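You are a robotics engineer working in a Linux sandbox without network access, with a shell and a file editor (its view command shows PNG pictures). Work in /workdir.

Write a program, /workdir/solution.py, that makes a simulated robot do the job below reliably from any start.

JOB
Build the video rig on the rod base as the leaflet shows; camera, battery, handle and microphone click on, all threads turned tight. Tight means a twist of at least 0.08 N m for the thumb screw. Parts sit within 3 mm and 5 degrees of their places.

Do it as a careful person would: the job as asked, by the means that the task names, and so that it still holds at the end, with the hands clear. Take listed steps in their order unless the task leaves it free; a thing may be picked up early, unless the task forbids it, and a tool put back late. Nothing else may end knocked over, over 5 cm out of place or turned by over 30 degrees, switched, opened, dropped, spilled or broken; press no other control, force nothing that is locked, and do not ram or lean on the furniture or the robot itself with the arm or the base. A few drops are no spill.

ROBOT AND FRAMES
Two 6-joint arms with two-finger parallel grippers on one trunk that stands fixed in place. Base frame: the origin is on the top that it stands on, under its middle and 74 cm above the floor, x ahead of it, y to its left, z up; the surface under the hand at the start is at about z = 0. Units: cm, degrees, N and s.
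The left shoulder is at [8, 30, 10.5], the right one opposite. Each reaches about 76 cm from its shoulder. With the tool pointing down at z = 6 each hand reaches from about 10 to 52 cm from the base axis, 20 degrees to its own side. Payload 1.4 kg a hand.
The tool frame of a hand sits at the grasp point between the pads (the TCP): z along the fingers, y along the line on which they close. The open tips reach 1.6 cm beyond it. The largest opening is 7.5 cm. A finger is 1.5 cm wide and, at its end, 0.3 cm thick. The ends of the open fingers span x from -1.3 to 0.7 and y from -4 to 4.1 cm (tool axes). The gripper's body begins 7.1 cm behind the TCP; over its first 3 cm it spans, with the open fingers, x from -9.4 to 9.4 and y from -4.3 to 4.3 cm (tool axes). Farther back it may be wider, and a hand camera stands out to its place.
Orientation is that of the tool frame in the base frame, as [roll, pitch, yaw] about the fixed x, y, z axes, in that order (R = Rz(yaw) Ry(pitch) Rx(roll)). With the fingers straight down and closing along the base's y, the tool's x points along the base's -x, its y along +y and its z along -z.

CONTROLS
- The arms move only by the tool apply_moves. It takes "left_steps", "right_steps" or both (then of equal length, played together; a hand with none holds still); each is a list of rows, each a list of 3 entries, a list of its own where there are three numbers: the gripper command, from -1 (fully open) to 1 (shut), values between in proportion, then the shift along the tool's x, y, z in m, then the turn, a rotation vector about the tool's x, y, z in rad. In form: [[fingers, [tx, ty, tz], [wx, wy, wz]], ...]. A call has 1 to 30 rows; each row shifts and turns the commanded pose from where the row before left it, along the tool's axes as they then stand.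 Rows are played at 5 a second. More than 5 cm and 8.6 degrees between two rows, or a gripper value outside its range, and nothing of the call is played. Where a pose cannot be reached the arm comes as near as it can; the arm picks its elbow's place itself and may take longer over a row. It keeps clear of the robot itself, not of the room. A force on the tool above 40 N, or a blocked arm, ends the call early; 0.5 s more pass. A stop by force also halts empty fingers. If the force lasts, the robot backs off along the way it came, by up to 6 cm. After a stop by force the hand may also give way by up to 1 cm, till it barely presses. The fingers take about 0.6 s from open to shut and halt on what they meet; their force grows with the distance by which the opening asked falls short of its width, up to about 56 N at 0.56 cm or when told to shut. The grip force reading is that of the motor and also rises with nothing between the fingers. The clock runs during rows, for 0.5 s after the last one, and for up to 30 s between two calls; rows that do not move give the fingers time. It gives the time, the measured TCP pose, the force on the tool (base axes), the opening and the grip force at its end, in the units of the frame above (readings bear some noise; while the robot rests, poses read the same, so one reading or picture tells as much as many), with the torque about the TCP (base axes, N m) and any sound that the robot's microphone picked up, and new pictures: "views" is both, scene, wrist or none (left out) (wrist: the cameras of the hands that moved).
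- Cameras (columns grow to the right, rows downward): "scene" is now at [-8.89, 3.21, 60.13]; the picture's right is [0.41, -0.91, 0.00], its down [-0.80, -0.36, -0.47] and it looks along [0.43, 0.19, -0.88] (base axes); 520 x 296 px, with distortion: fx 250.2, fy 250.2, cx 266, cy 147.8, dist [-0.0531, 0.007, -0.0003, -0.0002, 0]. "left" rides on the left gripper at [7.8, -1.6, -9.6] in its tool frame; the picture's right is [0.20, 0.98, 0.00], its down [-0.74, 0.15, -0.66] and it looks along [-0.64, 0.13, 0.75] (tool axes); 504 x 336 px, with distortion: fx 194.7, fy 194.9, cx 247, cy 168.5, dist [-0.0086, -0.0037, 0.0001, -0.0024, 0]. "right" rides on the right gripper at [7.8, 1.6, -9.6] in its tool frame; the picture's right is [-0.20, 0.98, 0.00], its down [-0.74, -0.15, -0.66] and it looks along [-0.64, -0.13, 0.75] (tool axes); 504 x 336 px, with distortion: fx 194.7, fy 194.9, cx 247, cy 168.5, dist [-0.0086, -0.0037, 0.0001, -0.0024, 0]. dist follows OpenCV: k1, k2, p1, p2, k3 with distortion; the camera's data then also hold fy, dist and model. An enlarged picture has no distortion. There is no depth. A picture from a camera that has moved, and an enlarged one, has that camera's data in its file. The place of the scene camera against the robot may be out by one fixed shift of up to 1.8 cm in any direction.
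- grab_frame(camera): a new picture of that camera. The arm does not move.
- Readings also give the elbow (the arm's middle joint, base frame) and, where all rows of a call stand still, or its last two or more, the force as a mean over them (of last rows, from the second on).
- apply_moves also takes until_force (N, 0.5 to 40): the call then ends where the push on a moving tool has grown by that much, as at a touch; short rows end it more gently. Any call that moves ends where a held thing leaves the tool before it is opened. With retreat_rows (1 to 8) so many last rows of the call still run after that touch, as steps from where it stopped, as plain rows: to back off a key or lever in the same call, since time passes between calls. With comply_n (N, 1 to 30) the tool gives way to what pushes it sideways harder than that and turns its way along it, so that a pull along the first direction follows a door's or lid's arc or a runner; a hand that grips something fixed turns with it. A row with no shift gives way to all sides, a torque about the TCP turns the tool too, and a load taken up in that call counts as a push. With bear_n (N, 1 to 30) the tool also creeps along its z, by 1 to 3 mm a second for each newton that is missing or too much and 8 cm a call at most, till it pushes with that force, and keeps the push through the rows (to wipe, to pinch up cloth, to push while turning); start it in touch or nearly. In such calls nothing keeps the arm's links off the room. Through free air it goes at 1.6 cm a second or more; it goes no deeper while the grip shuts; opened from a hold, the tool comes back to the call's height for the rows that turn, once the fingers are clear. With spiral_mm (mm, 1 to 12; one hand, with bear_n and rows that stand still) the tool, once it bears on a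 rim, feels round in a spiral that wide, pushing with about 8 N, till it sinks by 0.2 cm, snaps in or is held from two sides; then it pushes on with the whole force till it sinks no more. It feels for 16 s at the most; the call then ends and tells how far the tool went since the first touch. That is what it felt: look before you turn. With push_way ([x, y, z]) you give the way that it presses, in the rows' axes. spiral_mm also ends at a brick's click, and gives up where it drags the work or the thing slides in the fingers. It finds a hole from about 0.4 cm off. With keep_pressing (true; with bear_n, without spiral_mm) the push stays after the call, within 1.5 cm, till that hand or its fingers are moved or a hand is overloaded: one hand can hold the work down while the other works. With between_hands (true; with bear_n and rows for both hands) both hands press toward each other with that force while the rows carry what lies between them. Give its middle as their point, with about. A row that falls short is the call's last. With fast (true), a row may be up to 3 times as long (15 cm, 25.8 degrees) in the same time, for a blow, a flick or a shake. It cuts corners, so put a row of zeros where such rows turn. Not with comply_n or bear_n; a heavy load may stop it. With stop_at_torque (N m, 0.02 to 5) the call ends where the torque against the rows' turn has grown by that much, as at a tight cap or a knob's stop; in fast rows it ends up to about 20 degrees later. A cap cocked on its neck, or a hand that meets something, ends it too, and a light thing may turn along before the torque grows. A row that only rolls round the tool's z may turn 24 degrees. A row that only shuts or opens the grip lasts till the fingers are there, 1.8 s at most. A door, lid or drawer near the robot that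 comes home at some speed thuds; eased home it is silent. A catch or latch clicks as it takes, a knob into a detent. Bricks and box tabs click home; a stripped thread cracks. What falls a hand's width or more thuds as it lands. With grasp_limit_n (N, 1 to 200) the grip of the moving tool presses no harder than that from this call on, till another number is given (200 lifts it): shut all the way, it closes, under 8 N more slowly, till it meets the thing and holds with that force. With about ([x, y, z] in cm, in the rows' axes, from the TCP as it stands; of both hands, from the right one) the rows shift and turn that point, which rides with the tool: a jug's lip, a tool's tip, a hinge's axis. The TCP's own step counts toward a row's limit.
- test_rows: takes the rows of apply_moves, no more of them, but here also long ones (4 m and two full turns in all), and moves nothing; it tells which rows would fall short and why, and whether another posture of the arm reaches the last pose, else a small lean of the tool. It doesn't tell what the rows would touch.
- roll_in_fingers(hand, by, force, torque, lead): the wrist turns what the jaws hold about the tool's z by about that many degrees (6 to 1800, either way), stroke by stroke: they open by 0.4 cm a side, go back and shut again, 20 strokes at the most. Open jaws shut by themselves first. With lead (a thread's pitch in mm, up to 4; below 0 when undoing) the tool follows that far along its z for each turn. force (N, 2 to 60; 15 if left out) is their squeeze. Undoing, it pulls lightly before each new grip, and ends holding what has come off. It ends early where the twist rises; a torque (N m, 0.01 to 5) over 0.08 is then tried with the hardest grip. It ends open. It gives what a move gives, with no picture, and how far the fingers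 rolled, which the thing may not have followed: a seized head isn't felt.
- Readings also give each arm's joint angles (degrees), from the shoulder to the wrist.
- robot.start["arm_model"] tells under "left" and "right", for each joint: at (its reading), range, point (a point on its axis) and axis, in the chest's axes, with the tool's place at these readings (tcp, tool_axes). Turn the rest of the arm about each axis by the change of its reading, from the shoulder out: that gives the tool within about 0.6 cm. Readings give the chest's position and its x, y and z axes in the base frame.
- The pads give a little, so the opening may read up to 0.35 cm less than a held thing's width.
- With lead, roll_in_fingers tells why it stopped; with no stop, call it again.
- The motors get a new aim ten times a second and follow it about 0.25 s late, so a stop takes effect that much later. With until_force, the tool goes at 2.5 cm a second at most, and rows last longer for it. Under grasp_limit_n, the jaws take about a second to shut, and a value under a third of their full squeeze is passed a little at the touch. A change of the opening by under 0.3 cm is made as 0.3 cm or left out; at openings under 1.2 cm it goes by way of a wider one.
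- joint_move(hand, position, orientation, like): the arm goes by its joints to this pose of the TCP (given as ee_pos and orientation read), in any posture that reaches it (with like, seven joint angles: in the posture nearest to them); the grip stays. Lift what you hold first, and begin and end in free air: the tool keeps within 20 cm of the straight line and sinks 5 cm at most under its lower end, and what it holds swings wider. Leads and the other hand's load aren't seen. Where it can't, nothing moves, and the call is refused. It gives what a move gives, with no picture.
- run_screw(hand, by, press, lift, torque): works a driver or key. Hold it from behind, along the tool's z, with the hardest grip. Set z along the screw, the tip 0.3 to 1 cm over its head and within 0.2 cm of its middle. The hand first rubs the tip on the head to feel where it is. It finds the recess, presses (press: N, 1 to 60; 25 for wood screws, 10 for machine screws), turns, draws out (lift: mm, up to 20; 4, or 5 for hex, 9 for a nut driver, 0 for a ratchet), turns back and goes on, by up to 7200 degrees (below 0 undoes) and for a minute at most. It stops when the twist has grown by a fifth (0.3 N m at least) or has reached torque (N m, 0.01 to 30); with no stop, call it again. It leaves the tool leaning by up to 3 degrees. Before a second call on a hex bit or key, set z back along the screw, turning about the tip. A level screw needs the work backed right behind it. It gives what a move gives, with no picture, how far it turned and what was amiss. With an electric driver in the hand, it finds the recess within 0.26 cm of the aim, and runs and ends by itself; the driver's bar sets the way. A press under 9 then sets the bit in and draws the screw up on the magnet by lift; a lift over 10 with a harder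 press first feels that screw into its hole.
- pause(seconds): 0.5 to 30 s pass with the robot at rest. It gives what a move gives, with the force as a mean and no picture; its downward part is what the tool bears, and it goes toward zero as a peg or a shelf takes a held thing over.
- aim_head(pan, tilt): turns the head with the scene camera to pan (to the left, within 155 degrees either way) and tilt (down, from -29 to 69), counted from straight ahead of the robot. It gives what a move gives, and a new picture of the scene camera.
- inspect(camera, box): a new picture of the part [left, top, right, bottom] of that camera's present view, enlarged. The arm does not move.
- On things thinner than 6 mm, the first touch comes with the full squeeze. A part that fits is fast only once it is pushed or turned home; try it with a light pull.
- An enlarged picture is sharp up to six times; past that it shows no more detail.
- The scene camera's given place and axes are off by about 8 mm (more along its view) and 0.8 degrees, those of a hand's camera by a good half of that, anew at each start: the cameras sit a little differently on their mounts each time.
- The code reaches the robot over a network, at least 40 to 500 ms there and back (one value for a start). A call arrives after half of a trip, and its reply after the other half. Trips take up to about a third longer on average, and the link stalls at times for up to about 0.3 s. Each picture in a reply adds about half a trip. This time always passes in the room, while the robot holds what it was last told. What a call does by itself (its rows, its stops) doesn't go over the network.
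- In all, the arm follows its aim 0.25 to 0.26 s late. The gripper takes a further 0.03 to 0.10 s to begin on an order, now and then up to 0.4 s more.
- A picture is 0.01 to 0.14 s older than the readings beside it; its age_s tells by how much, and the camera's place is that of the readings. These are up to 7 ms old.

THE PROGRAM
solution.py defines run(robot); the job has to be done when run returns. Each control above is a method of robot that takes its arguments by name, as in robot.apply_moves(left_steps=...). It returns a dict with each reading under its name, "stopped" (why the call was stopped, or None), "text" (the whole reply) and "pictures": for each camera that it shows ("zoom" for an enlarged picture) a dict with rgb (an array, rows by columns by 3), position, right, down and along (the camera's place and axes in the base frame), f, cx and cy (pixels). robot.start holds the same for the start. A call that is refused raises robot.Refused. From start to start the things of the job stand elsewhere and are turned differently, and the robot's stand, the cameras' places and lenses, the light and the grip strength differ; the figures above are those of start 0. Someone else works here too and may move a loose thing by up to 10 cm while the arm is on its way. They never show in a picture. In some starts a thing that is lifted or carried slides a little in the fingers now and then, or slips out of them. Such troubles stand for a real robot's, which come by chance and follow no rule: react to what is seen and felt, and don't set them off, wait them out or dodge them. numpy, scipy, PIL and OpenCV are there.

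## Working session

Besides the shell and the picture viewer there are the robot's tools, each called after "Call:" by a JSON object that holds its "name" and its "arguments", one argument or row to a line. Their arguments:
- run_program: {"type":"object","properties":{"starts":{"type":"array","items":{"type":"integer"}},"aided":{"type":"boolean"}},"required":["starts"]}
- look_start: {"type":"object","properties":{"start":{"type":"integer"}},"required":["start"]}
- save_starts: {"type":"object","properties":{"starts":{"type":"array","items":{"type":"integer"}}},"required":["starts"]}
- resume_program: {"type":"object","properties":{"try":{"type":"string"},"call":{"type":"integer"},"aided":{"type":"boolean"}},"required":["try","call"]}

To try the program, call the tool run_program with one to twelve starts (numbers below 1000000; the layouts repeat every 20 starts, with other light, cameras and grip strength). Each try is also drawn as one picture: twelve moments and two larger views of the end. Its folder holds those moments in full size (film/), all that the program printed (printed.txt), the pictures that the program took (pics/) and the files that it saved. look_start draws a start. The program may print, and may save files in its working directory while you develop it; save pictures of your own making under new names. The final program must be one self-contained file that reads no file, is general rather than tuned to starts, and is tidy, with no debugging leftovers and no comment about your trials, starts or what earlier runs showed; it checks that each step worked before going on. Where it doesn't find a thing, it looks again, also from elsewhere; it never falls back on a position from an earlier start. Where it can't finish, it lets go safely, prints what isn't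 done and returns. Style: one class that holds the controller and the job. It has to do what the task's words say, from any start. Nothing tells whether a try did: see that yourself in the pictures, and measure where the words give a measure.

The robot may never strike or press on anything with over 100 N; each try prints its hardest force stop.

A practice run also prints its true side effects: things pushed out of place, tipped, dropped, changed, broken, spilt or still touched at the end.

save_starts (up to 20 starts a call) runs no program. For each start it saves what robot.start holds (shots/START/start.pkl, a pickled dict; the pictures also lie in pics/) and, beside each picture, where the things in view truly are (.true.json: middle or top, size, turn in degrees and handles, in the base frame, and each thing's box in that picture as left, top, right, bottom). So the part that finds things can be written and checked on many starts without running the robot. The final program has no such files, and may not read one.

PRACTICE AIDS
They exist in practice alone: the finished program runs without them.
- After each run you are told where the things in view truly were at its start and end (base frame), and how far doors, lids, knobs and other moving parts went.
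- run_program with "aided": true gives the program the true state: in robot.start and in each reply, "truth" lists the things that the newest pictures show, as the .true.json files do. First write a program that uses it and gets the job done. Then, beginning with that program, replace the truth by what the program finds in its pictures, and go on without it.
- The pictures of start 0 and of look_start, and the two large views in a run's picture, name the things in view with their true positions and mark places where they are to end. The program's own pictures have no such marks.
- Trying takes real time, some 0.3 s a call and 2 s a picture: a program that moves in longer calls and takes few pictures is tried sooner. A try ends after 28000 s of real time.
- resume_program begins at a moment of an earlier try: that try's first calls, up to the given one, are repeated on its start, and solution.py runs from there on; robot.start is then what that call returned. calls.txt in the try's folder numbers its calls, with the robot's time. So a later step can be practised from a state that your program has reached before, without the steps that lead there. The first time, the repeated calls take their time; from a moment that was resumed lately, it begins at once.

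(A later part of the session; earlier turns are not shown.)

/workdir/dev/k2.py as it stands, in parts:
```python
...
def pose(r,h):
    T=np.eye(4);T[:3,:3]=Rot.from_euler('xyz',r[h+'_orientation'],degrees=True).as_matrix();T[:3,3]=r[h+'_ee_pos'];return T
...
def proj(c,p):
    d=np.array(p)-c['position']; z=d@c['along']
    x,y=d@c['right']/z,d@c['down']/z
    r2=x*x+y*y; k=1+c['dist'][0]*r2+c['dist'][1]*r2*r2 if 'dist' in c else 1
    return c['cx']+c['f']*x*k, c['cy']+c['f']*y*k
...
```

View /tmp/m.png

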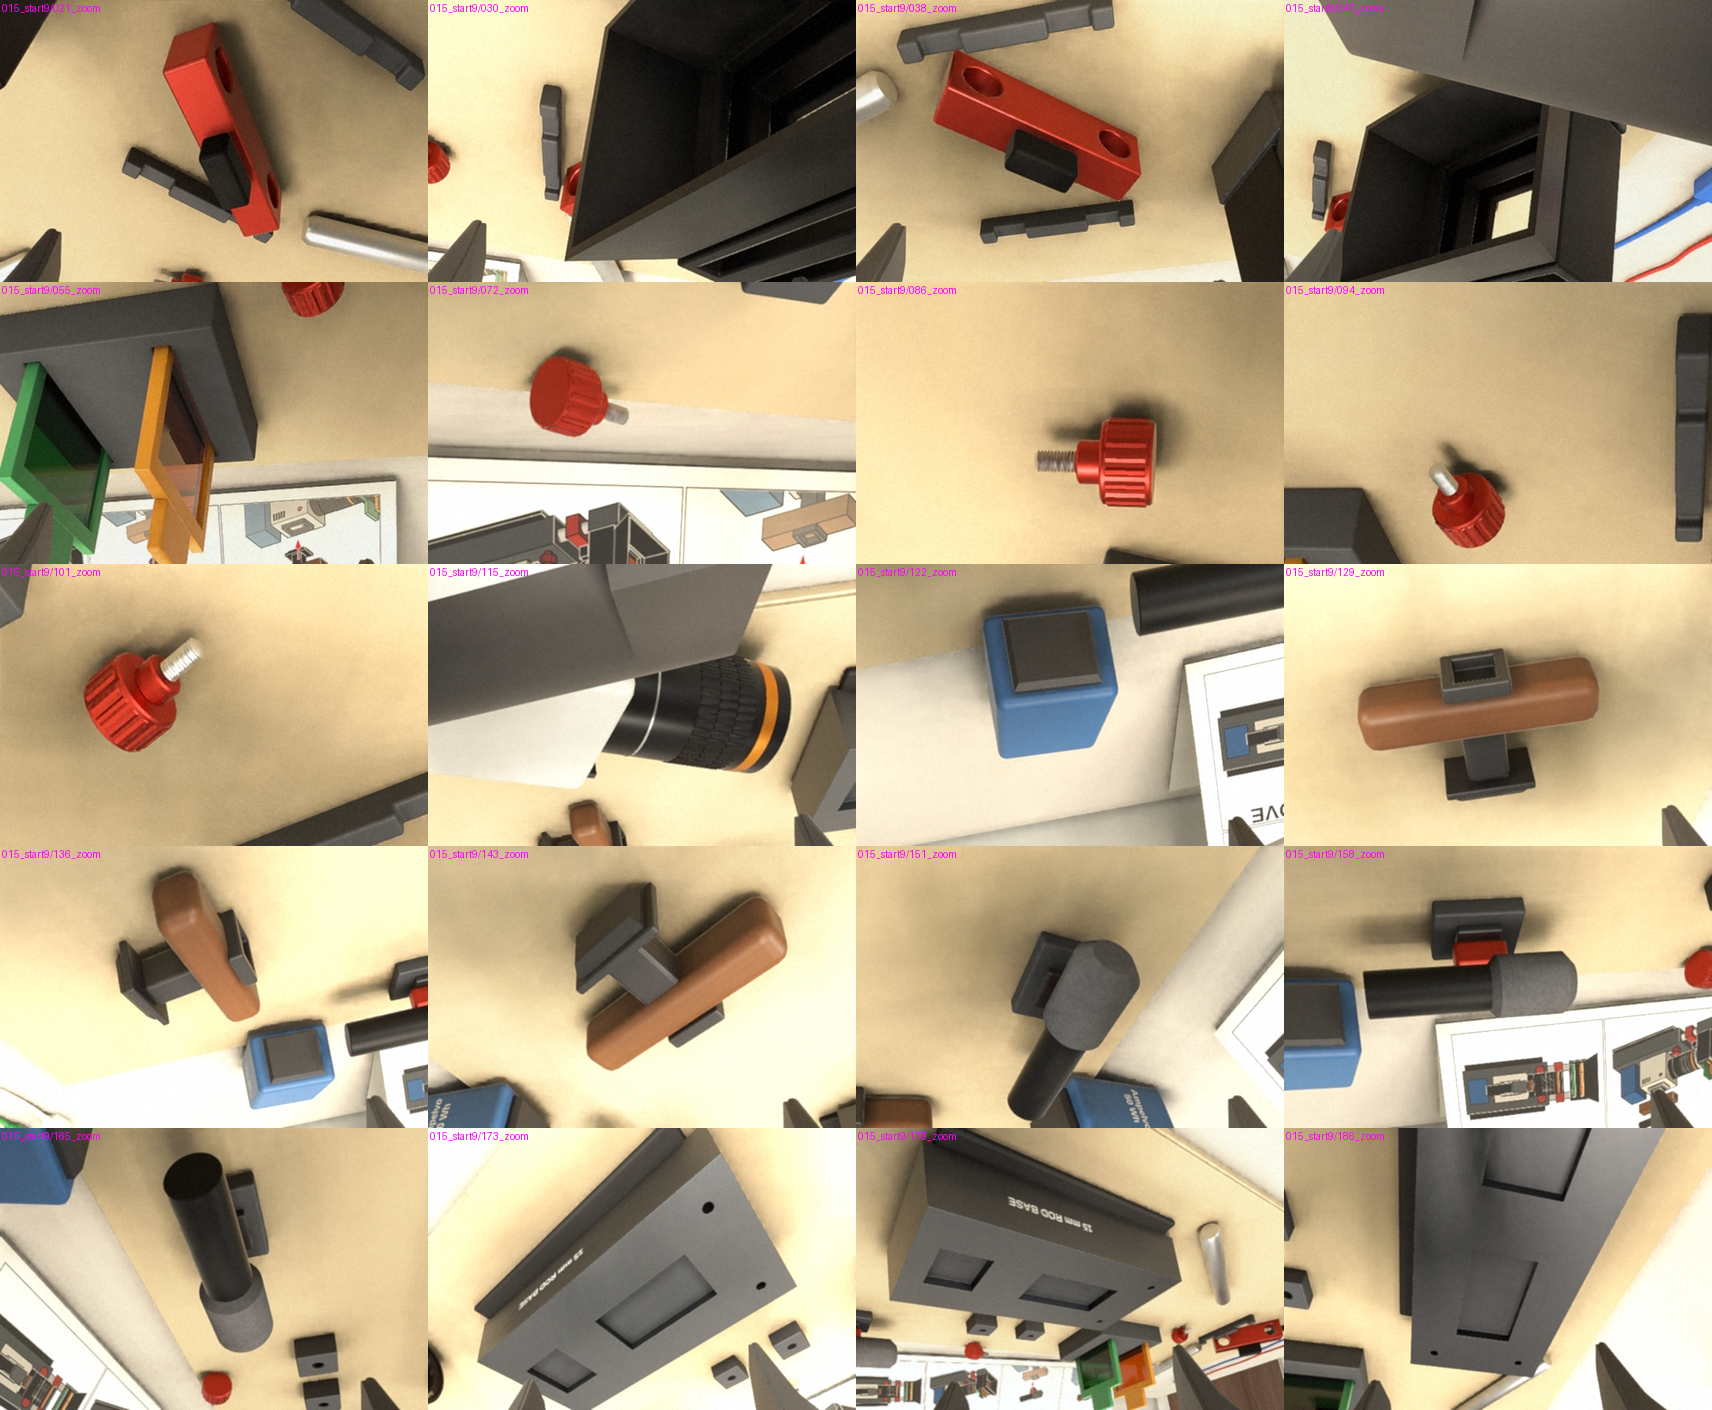

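```bash
cd /workdir; cat > dev/geo.py <<'E'
import itertools
from types import SimpleNamespace

import cv2
import numpy as np
from scipy.spatial import ConvexHull
from scipy.spatial.transform import Rotation

X, Y, Z = np.eye(3)


# ---------------------------------------------------------------- rigid motions

def unit(v):
    return v / (np.linalg.norm(v, axis=-1, keepdims=True) + 1e-12)


def turn(axis, angle):
    """Rotation matrices about a coordinate axis (0, 1 or 2), in radians."""
    angle = np.asarray(angle, float)
    i, j = (axis + 1) % 3, (axis + 2) % 3
    out = np.zeros(angle.shape + (3, 3))
    out[..., axis, axis] = 1
    out[..., i, i] = out[..., j, j] = np.cos(angle)
    out[..., j, i] = np.sin(angle)
    out[..., i, j] = -np.sin(angle)
    return out


def frame(position=(0, 0, 0), axes=np.eye(3)):
    position, axes = np.asarray(position, float), np.asarray(axes, float)
    out = np.zeros(np.broadcast_shapes(position.shape[:-1], axes.shape[:-2]) + (4, 4))
    out[..., :3, :3], out[..., :3, 3], out[..., 3, 3] = axes, position, 1
    return out


def inverse(pose):
    back = np.swapaxes(pose[..., :3, :3], -1, -2)
    return frame(-(back @ pose[..., :3, 3:])[..., 0], back)


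def carry(pose, points):
    """Points (n, 3) taken through one pose or a stack of poses."""
    return points @ np.swapaxes(pose[..., :3, :3], -1, -2) + pose[..., None, :3, 3]


def shifted(pose, by):
    return frame(pose[..., :3, 3] + by, pose[..., :3, :3])


def from_twist(twist):
    return frame(twist[..., :3], Rotation.from_rotvec(twist[..., 3:]).as_matrix())


def to_twist(pose):
    return np.concatenate([pose[..., :3, 3], Rotation.from_matrix(pose[..., :3, :3]).as_rotvec()], -1)


def adjoint(pose):
    out = np.zeros((6, 6))
    out[:3, :3] = out[3:, 3:] = pose[:3, :3]
    out[:3, 3:] = np.cross(pose[:3, 3], pose[:3, :3], axis=0)
    return out


def spread(shift, degrees):
    """Covariance of a pose from standard deviations in cm and degrees."""
    return np.diag(np.r_[np.broadcast_to(shift, 3), np.radians(np.broadcast_to(degrees, 3))] ** 2)


# ---------------------------------------------------------------- shapes

def solid(points, colour, rounding=0.0, rings=()):
    """A convex solid, grown by a rounding radius, with the rims of its holes as rings."""
    points = np.asarray(points, float)
    hull = ConvexHull(points)
    normals = hull.equations[:, :3]
    edges = []
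    for face, (corners, others) in enumerate(zip(hull.simplices, hull.neighbors)):
        for k, other in enumerate(others):
            bend = normals[face] @ normals[other]
            if other > face and bend < 0.9999:
                a, b = points[np.delete(corners, k)]
                edges.append((a, b, normals[face], normals[other], bend < 0.8 and rounding < 0.3, rounding))
    for ring, normal in rings:
        edges += [(a, b, normal, normal, True, 0.0) for a, b in zip(ring, np.roll(ring, -1, 0))]
    planes = hull.equations[np.unique(hull.equations.round(4) + 0.0, axis=0, return_index=True)[1]]
    middle = (points.min(0) + points.max(0)) / 2
    return SimpleNamespace(points=points, colour=colour, rounding=rounding, edges=edges,
                           faces=points[hull.simplices], face_normals=normals,
                           normals=planes[:, :3], offsets=rounding - planes[:, 3], middle=middle,
                           radius=np.linalg.norm(points - middle, axis=1).max() + rounding)


def corners(xs, ys, zs):
    return np.array(list(itertools.product(*[np.atleast_1d(s) for s in (xs, ys, zs)])), float)


def both(half, middle=0.0):
    return middle - half, middle + half


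def box(xs, ys, zs, colour, rounding=0.0, rings=()):
    inner = [(low + rounding, high - rounding) for low, high in (xs, ys, zs)]
    return solid(corners(*inner), colour, rounding, rings)


def circle(middle, radius, axis, sides=24):
    angle = (np.arange(sides) + 0.5) * 2 * np.pi / sides
    u, v = np.eye(3)[(axis + 1) % 3], np.eye(3)[(axis + 2) % 3]
    return np.asarray(middle) + 1.003 * radius * (np.outer(np.cos(angle), u) + np.outer(np.sin(angle), v))


def drum(axis, profile, colour, middle=(0, 0, 0), rings=()):
    """A solid of revolution from (place along the axis, radius) pairs."""
    points = [circle(np.array(middle) + along * np.eye(3)[axis], radius, axis) for along, radius in profile]
    return solid(np.vstack(points), colour, 0.0, rings)


def rectangle(xs, ys, z):
    return corners(xs, ys, z)[[0, 1, 3, 2]]


def foot(half_x, ys, top, colour, depth=0.6, chamfer=0.3):
    """The chamfered plug under a part that clicks on."""
    tip = corners(both(half_x - chamfer), (ys[0] + chamfer, ys[1] - chamfer), top - depth)
    return solid(np.vstack([corners(both(half_x), ys, (top - depth + chamfer, top)), tip]), colour)


def shape(solids, step=0.25):
    """Solids joined to one rigid shape, with their edges cut into short pieces."""
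    rows = []
    for owner, part in enumerate(solids):
        for a, b, left, right, crease, rounding in part.edges:
            length = np.linalg.norm(b - a)
            count = max(1, round(length / max(step, length / 60)))
            for share in (np.arange(count) + 0.5) / count:
                rows.append(np.r_[a + share * (b - a), (b - a) / length, left, right,
                                  crease, rounding, length / count, owner])
    rows = np.array(rows)
    points = np.vstack([part.points for part in solids])
    middle = (points.min(0) + points.max(0)) / 2
    return SimpleNamespace(solids=solids, points=points, middle=middle,
                           radius=max(np.linalg.norm(s.points - middle, axis=1).max() + s.rounding for s in solids),
                           at=rows[:, :3], along=rows[:, 3:6], left=rows[:, 6:9], right=rows[:, 9:12],
                           crease=rows[:, 12] > 0, rounding=rows[:, 13], length=rows[:, 14],
                           owner=rows[:, 15].astype(int))


def hidden(model, eye, points, owner=None, margin=-0.03):
    """Which points the model hides from the eye, all in the model's frame."""
    out = np.zeros(len(points), bool)
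    rays = points - eye
    reach = np.linalg.norm(rays, axis=1)
    for index, part in enumerate(model.solids):
        to_middle = part.middle - eye
        ahead = np.clip(rays @ to_middle / reach, 0, reach)
        near = to_middle @ to_middle - 2 * ahead * (rays @ to_middle) / reach + ahead ** 2
        near = (near < (part.radius + margin) ** 2) & ~out
        if owner is not None:
            near &= owner != index
        if not near.any():
            continue
        slope = rays[near] @ part.normals.T
        slope[np.abs(slope) < 1e-9] = 1e-9
        cross = (part.offsets + margin - part.normals @ eye) / slope
        enter = np.where(slope < 0, cross, 0).max(1)
        out[near] = enter < np.where(slope > 0, cross, 1).min(1).clip(max=1)
    return out


def outline(model, eye):
    """The edge pieces of a model that show from the eye: points, directions and outward sides."""
    to_eye = eye - model.at
    left = np.einsum("ij,ij->i", to_eye, model.left) > model.rounding
    right = np.einsum("ij,ij->i", to_eye, model.right) > model.rounding
    rim = left != right
    keep = np.flatnonzero(rim | (model.crease & left))
    rim, mean = rim[keep], unit(model.left[keep] + model.right[keep])
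    side = unit(np.cross(model.along[keep], to_eye[keep]))
    side *= np.where(np.einsum("ij,ij->i", side, mean) < 0, -1, 1)[:, None]
    points = model.at[keep] + model.rounding[keep, None] * np.where(rim[:, None], side, mean)
    seen = ~hidden(model, eye, points, model.owner[keep])
    keep = keep[seen]
    return SimpleNamespace(at=points[seen], along=model.along[keep], side=side[seen], rim=rim[seen],
                           length=model.length[keep], owner=model.owner[keep])


def select(record, keep):
    return SimpleNamespace(**{key: value[keep] for key, value in vars(record).items()})


# ---------------------------------------------------------------- pictures

def make_view(picture):
    """A picture without lens distortion, with its camera's given pose."""
    rgb, f = np.asarray(picture["rgb"], np.uint8), float(picture["f"])
    centre = np.array([picture["cx"], picture["cy"]], float) - PIXEL_MIDDLE
    if picture.get("dist") is not None:
        lens = np.array([[f, 0, centre[0]], [0, picture.get("fy", f), centre[1]], [0, 0, 1]])
        plain = np.array([[f, 0, centre[0]], [0, f, centre[1]], [0, 0, 1]])
        grid = cv2.initUndistortRectifyMap(lens, np.asarray(picture["dist"], float), None, plain,
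                                           rgb.shape[1::-1], cv2.CV_32FC1)
        rgb = cv2.remap(rgb, *grid, cv2.INTER_CUBIC, borderMode=cv2.BORDER_REPLICATE)
    axes = np.array([picture["right"], picture["down"], picture["along"]], float).T
    return SimpleNamespace(image=rgb.astype(np.float32), f=f, centre=centre, size=np.array(rgb.shape[1::-1]),
                           given=frame(picture["position"], Rotation.from_matrix(axes).as_matrix()),
                           edge_maps=None, colours=None)


PIXEL_MIDDLE = 0.5


def project(view, points):
    return view.centre + view.f * points[..., :2] / np.maximum(points[..., 2:], 0.5)


def in_picture(view, pixels, border=3):
    return np.all((pixels > border) & (pixels < view.size - 1 - border), -1)


def edge_maps(view):
    """For eight edge directions, each pixel's distance to the nearest such edge."""
    if view.edge_maps is None:
        soft = cv2.GaussianBlur(np.log(view.image + 25), (0, 0), 1.0)
        dx, dy = (cv2.Sobel(soft, cv2.CV_32F, *order) / 8 for order in ((1, 0), (0, 1)))
        best = (dx ** 2 + dy ** 2).argmax(2)[..., None]
        dx, dy = (np.take_along_axis(d, best, 2)[..., 0] for d in (dx, dy))
        edges = cv2.Canny((dx * 1000).astype(np.int16), (dy * 1000).astype(np.int16), 22, 45, L2gradient=True) > 0
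        angle = np.arctan2(dy, dx) * 8 / np.pi
        view.edge_maps = np.stack([cv2.distanceTransform(
            np.uint8(~(edges & (np.abs((angle - k + 4) % 8 - 4) < 1))), cv2.DIST_L2, 3) for k in range(8)])
    return view.edge_maps


def pieces_in_view(view, model, pose, blocked=None, most=400):
    """Visible edge pieces of a model at a pose in the camera's frame, evenly thinned."""
    pieces = outline(model, inverse(pose)[:3, 3])
    points = carry(pose, pieces.at)
    pieces.pixel = project(view, points)
    run = project(view, points + 0.01 * pieces.along @ pose[:3, :3].T) - pieces.pixel
    out = project(view, points + 0.01 * pieces.side @ pose[:3, :3].T) - pieces.pixel
    normal = unit(run[:, ::-1] * [1, -1])
    pieces.normal = normal * np.where(np.sum(normal * out, 1) < 0, -1, 1)[:, None]
    pieces.span = np.linalg.norm(run, axis=1) * 100 * pieces.length
    pieces.depth = points[:, 2]
    keep = in_picture(view, pieces.pixel) & (pieces.depth > 3)
    if blocked is not None and keep.any():
        keep[keep] = ~blocked(points[keep])
    pieces = select(pieces, keep)
    if len(pieces.span):
        total = np.cumsum(pieces.span)
        marks = np.arange(1, total[-1], max(3, total[-1] / most))
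        pieces = select(pieces, np.unique(np.searchsorted(total, marks)))
    return pieces


def edge_candidates(view, pieces, reach):
    """Places and contrasts of the edges met along each piece's normal."""
    steps = np.arange(-reach - 2, reach + 2.5, 1.0)
    along = pieces.normal[:, ::-1] * [1, -1]
    profile = 0
    for aside in (-2, -1, 0, 1, 2):
        at = (pieces.pixel + aside * along)[:, None] + steps[:, None] * pieces.normal[:, None]
        profile = profile + cv2.remap(view.image, at.astype(np.float32), None, cv2.INTER_LINEAR,
                                      borderMode=cv2.BORDER_REPLICATE) / 5
    change = profile[:, 2:] - profile[:, :-2]
    slope = np.linalg.norm(change, axis=2)
    contrast = np.linalg.norm(change / (profile[:, 2:] + profile[:, :-2] + 50), axis=2)[:, 1:-1]
    before, here, after = slope[:, :-2], slope[:, 1:-1], slope[:, 2:]
    peak = (here > before) & (here >= after)
    place = steps[2:-2] + np.where(peak, 0.5 * (after - before) / np.maximum(2 * here - before - after, 1e-6), 0)
    return place, peak * np.clip((contrast - 0.025) / 0.15, 0, 1)


def pixel_rates(view, pose, pieces):
    """How far each piece moves along its normal for a twist of the model in its own frame."""
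    points = carry(pose, pieces.at)
    slant = np.sum(pieces.normal * points[:, :2], 1) / points[:, 2]
    rate = (np.c_[pieces.normal, -slant] * (view.f / points[:, 2:])) @ pose[:3, :3]
    return np.c_[rate, np.cross(pieces.at, rate)]


def coarse_search(view, pieces, pose, cov, rng):
    """The twist, drawn from the prior, that best lays the pieces on the picture's edges."""
    pieces = select(pieces, np.linspace(0, len(pieces.at) - 1, min(120, len(pieces.at))).astype(int))
    maps = edge_maps(view)
    kind = np.round(np.arctan2(pieces.normal[:, 1], pieces.normal[:, 0]) * 8 / np.pi).astype(int) % 8
    values, vectors = np.linalg.eigh(cov)
    root = vectors * np.sqrt(values.clip(0))
    rates = pixel_rates(view, pose, pieces) @ root
    width = np.sqrt(np.mean(np.sum(rates ** 2, 1)))
    draws = np.vstack([np.zeros(6), 1.3 * rng.standard_normal((1500, 6))])
    for scale in (0.35, 0.22, 0.13, 0.08, 0.05):
        pixels = project(view, carry(pose @ from_twist(draws @ root.T), pieces.at))
        column, row = np.moveaxis(np.clip(pixels + 0.5, 0, view.size - 1).astype(int), -1, 0)
        blur = max(1.5, scale * width)
        score = np.mean(1 / (1 + (maps[kind, row, column] / blur) ** 2), 1) - 0.004 * np.sum(draws ** 2, 1)
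        best = draws[np.argsort(-score)[:25]]
        draws = np.vstack([best, np.repeat(best, 24, 0) + 1.3 * scale * rng.standard_normal((600, 6))])
    return root @ best[0]


def track(view, model, pose, cov, rng, blocked=None):
    """Fit a model to a picture from a prior pose in the camera's frame.

    Gives the pose, the picture's information about it, and the share of edges that were found.
    """
    pieces = pieces_in_view(view, model, pose, blocked)
    if len(pieces.at) < 12:
        return None
    rates = pixel_rates(view, pose, pieces)
    width = np.sqrt(np.mean(np.sum(rates @ cov * rates, 1)))
    twist = coarse_search(view, pieces, pose, cov, rng) if width > 2.5 else np.zeros(6)
    prior = np.linalg.inv(cov + 1e-10 * np.eye(6))
    for blurs in ((np.clip(0.25 * width, 3, 6), 3, 2.2), (2.2, 1.5, 1.1), (1.1, 0.8, 0.8)):
        now = pose @ from_twist(twist)
        pieces = pieces_in_view(view, model, now, blocked)
        if len(pieces.at) < 12:
            return None
        place, contrast = edge_candidates(view, pieces, int(2.5 * blurs[0]) + 3)
        rates = pixel_rates(view, now, pieces)
        slack = 0.02 * view.f / pieces.depth
        noise = (0.4 ** 2 + slack ** 2) * max(1.0, len(slack) / 25)
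        step = np.zeros(6)
        for blur in np.repeat(blurs, 2):
            miss = place - (rates @ step)[:, None]
            chance = contrast * np.exp(-0.5 * miss ** 2 / (blur ** 2 + slack ** 2)[:, None])
            total = chance.sum(1)
            found = total / (total + 0.12)
            error = np.sum(chance * place, 1) / (total + 1e-9)
            weighted = rates.T * (found / noise)
            info, pull = weighted @ rates, weighted @ error
            step = np.linalg.solve(info + prior, pull - prior @ twist)
        twist = to_twist(from_twist(twist) @ from_twist(step))
    return SimpleNamespace(pose=pose @ from_twist(twist), twist=twist, info=info, pull=pull - info @ step,
                           share=float(np.mean(found) / 0.85), count=len(found), surprise=float(twist @ prior @ twist),
                           pieces=pieces, found=found, error=error - rates @ step, rates=rates, noise=noise)
E
cat > dev/models.py <<'E'
from geo import *
PAR=dict(
 bench=dict(bw=4.6,fw=5.8,f0=-8.5,f1=8.0,fz=1.4,cw=1.6,c0=-1.8,c1=4.6,sd=0.6,tw=1.65,t0=-7.7,t1=-4.5,hy=7.4,hr=.3,rz=2.8,rr=.9,
   hx0=8.7,hx1=17.3,hy0=13.2,hy1=22.8,hz=3.0,sx=11.5,sy0=1.0,sy1=5.5,sh=1.1,sz=2.4,shr=.35,mx=16.0,my=-11.0,mhx=1.6,mhy=1.9,mz=1.8,
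   rx0=-1.5,rx1=7.0,ry0=33.5,ry1=42.5,rh=.5,rtop=2.0),
 rod=dict(c=.15),
 screw=dict(h0=.25,hr=.95,hc=.12,n0=-.35,nr=.5,sr=.25),
 support=dict(top=2.8,pw=1.3,pt=.7,hz=1.3,hr=.85,r=.08,pr=.2),
 hood=dict(cw=4.3,c1=4.0,cz=2.4,hz=1.3,hr=.85,bw=4.1,b1=3.6,bz=9.6,b0z=2.4,fz0=1.0,s0=.85,s1=2.65,sw=3.6,sh=.4,f0w=4.1,f0z0=2.4,f0z1=9.6),
 slide=dict(top=7.2,tw=1.6,win=2.9,w0=.6,w1=6.6,r=.08),
 camera=dict(h=6.4,r=.5,lz=3.2,lr=2.4,l1=11.4,fw=1.55,f0=-2.6,f1=3.8,fc=.3,sw=1.6,sl=2.2,st=7.2,iw=.9,il=1.6,g0=6.8,g1=9.5,o0=9.9,o1=10.5,w0=5.2),
 battery=dict(r=.4,fw=1.6,fl=1.6,fc=.3),
 handle=dict(b0=2.6,b1=4.7,bw=1.2,r=.5,pw=1.3,pl=2.0,pt=.5,sw=.8,sl=1.0,hw=1.25,hl=1.35,fw=.9,fl=1.6,iw=.8,il=.9,fc=.25,hz=4.7),
 mic=dict(az=2.45,r=1.0,y0=-5.25,f0=.1,f1=3.95,c0=.4,c1=.5,e=.85,rw=.75,rl=1.0,r0=.4,r1=1.6,pw=1.1,pl=1.15,pt=.4,fw=.8,fl=.9,fc=.25),
)
def build(name,P):
    p=SimpleNamespace(**P)
    if name=='bench':
        rings=[(rectangle(both(p.cw),(p.c0,p.c1),4.8),Z),(rectangle(both(p.tw),(p.t0,p.t1),4.8),Z)]
        for x in (-3,3): rings+=[(circle((x,p.hy,4.8),p.hr,2,12),Z),(circle((x,9,p.rz),p.rr,1),Y)]
        for w,ys in ((p.cw,(p.c0,p.c1)),(p.tw,(p.t0,p.t1))):
            R=rectangle(both(w),ys,4.8-p.sd)
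            for k in range(4):
                a,b=R[k],R[(k+1)%4];n=unit(R.mean(0)-(a+b)/2)
                rings.append((np.array([a+unit(b-a)*.5,b-unit(b-a)*.5]),n))
        s=[box(both(p.bw),both(9),(.8,4.8),'dark',0,rings),box(both(p.fw),(p.f0,p.f1),(.8,p.fz),'dark',.15),
           box((p.hx0,p.hx1),(p.hy0,p.hy1),(.8,p.hz),'dark',.1),box(both(p.mhx,p.mx),both(p.mhy,p.my),(.8,p.mz),'dark',.08),
           box((-10,21),(-35.5,48.5),(0,.8),'board')]
        for y in (p.sy0,p.sy1): s.append(box(both(p.sh,p.sx),both(p.sh,y),(.8,p.sz),'dark',.08,[(circle((p.sx,y,p.sz),p.shr,2,12),Z)]))
        for y in (p.ry0,p.ry1): s.append(box((p.rx0,p.rx1),both(p.rh,y),(.8,p.rtop),'dark',.15))
    if name=='rod': s=[drum(1,[(-7,.75-p.c),(-7+p.c,.75),(7-p.c,.75),(7,.75-p.c)],'steel')]
    if name=='screw':
        s=[drum(2,[(p.h0,p.hr-p.hc),(p.h0+p.hc,p.hr),(1.4-p.hc,p.hr),(1.4,p.hr-p.hc)],'red'),drum(2,[(p.n0,p.nr),(p.h0,p.nr)],'red'),drum(2,[(-1.4,p.sr),(p.n0,p.sr)],'steel')]
    if name=='support':
        rings=[(circle((x,y*.9,p.hz),p.hr,1),y*Y) for x in (-3,3) for y in (-1,1)]
        s=[box(both(4.3),both(.9),(0,p.top),'red',p.r,rings),box(both(p.pw),both(p.pt),(p.top-.2,4),'dark',p.pr)]
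    if name=='hood':
        rings=[(rectangle(both(p.sw),both(p.sh,y),p.bz),Z) for y in (p.s0,p.s1)]
        s=[box(both(p.cw),(0,p.c1),(0,p.cz),'dark',.05,[(circle((x,0,p.hz),p.hr,1),-Y) for x in (-3,3)]),box(both(p.bw),(0,p.b1),(p.b0z,p.bz),'dark',0,rings),
           solid(np.vstack([corners(both(p.f0w),p.b1,(p.f0z0,p.f0z1)),corners(both(5.4),6.4,(p.fz0,10.6))]),'dark')]
    if name=='slide':
        rings=[(corners(both(p.win),y*.3,(p.w0,p.w1))[[0,1,3,2]],y*Y) for y in (-1,1)]
        s=[box(both(3.5),both(.3),(0,p.top),'orange',p.r,rings),box(both(p.tw),both(.3),(p.top-.2,9.4),'orange',p.r)]
    if name=='camera':
        m=(0,0,p.lz)
        s=[box(both(2.8),both(3.6),(0,p.h),'white',p.r),drum(1,[(3.6,p.lr),(p.o0,p.lr)],'dark',m),drum(1,[(p.o0,p.lr),(p.o1,p.lr)],'orange',m),drum(1,[(p.o1,p.lr),(p.l1,p.lr)],'dark',m),
           foot(p.fw,(p.f0,p.f1),0,'dark',.6,p.fc),box(both(p.sw),both(p.sl),(p.h,p.st),'dark',.08,[(rectangle(both(p.iw),both(p.il),p.st),Z)])]
    if name=='battery': s=[box(both(2.6),both(2.0),(0,7.0),'blue',p.r),foot(p.fw,both(p.fl),0,'dark',.6,p.fc)]
    if name=='handle':
        s=[box(both(p.bw),both(4.8),(p.b0,p.b1),'brown',p.r),box(both(p.pw),both(p.pl),(0,p.pt),'dark',.08),box(both(p.sw),both(p.sl),(p.pt-.1,p.b0+.1),'dark',.15),
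           box(both(p.hw),both(p.hl),(p.hz,5.4),'dark',.08,[(rectangle(both(p.iw),both(p.il),5.4),Z)]),foot(p.fw,both(p.fl),0,'dark',.6,p.fc)]
    if name=='mic':
        m=(0,0,p.az)
        s=[drum(1,[(p.y0,p.r),(p.f0,p.r)],'dark',m),drum(1,[(p.f0,p.r),(p.f0+p.c0,1.35),(p.f1-p.c1,1.35),(p.f1,p.e)],'foam',m),box(both(p.rw),both(p.rl),(p.r0,p.r1),'red',.15),
           box(both(p.pw),both(p.pl),(0,p.pt),'dark',.08),foot(p.fw,both(p.fl),0,'dark',.6,p.fc)]
    return shape(s)
E
cat > dev/viz.py <<'E'
from geo import *
import json
def load(f):
    j=json.load(open(f[:-3]+'json'));j['rgb']=cv2.imread(f)[...,::-1];return make_view(j)
def draw(view,items,scale=2,gamma=.7,crop=False,label=''):
    im=np.uint8(255*(view.image.clip(0,255)/255)**gamma)
    im=cv2.resize(im,None,fx=scale,fy=scale,interpolation=cv2.INTER_CUBIC)[...,::-1].copy()
    allp=[]
    for it in items:
        if isinstance(it,tuple): pc=pieces_in_view(view,it[0],it[1],None,1500);px=pc.pixel;f=np.full(len(px),-1)
        elif it is None: continue
        else: px=project(view,carry(it.pose,it.pieces.at));f=it.found
        allp.append(px)
        for p,k in zip(px,f):
            c=(255,255,0) if k<0 else (0,255,0) if k>.5 else (255,0,255)
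            cv2.circle(im,tuple(np.int32(((p+.5)*scale-.5)*8)),8,c,-1,cv2.LINE_AA,3)
    if crop and allp and len(np.vstack(allp)):
        p=np.vstack(allp)*scale;a=np.maximum(p.min(0)-20,0).astype(int);b=(p.max(0)+20).astype(int);im=im[a[1]:b[1],a[0]:b[0]].copy()
    cv2.putText(im,label,(2,14),0,.5,(255,0,0),1,cv2.LINE_AA)
    return im
def sheet(ims,out,cols,size=None):
    if size:
        ims=[cv2.resize(i,None,fx=(s:=min(size[0]/i.shape[1],size[1]/i.shape[0])),fy=s,interpolation=cv2.INTER_AREA if s<1 else cv2.INTER_CUBIC) for i in ims]
    w=max(i.shape[1] for i in ims);h=max(i.shape[0] for i in ims);rows=(len(ims)+cols-1)//cols
    M=np.zeros((h*rows,w*cols,3),np.uint8)
    for k,i in enumerate(ims): M[k//cols*h:k//cols*h+i.shape[0],k%cols*w:k%cols*w+i.shape[1]]=i
    cv2.imwrite(out,M)
E
cat > solution.py <<'E'
import numpy as np, json, os, time, sys, pickle
sys.path.insert(0,'/workdir/dev')
from k2 import *
def run(robot):
    r=robot.joint_move(hand='left',position=[6,72,32],orientation=[180,35,-90])
    r=robot.joint_move(hand='right',position=[6,-72,32],orientation=[180,35,90])
    r=robot.aim_head(pan=0,tilt=55)
    c=r['pictures']['scene']
    T=r['truth']; log=[]
    b=[t for t in T if 'orange' in t['name']][0]['centre'];b=np.array([b[0]-13,b[1]-20.8,0])
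    def zoom(p,w):
        u,v=proj(c,p);h=w*296/520
        u=np.clip(u,w,519-w);v=np.clip(v,h,295-h)
        return robot.inspect(camera='scene',box=[int(u-w),int(v-h),int(u+w),int(v+h)])['pictures']['zoom']
    tiles=[zoom(b+[5,y,2],90) for y in (-20,6,34)]+[zoom(b+[3,0,3],56)]
    for t in T:
        if any(k in t['name'] for k in ('lead','plug','board','green','base','leaf')): continue
        log.append(dict(t=t,zoom=zoom(t['centre'],44)))
    pickle.dump(dict(b=b,full=c,tiles=tiles,log=log,truth=T),open('log.pkl','wb'))
E
```

```text
(no output)
```

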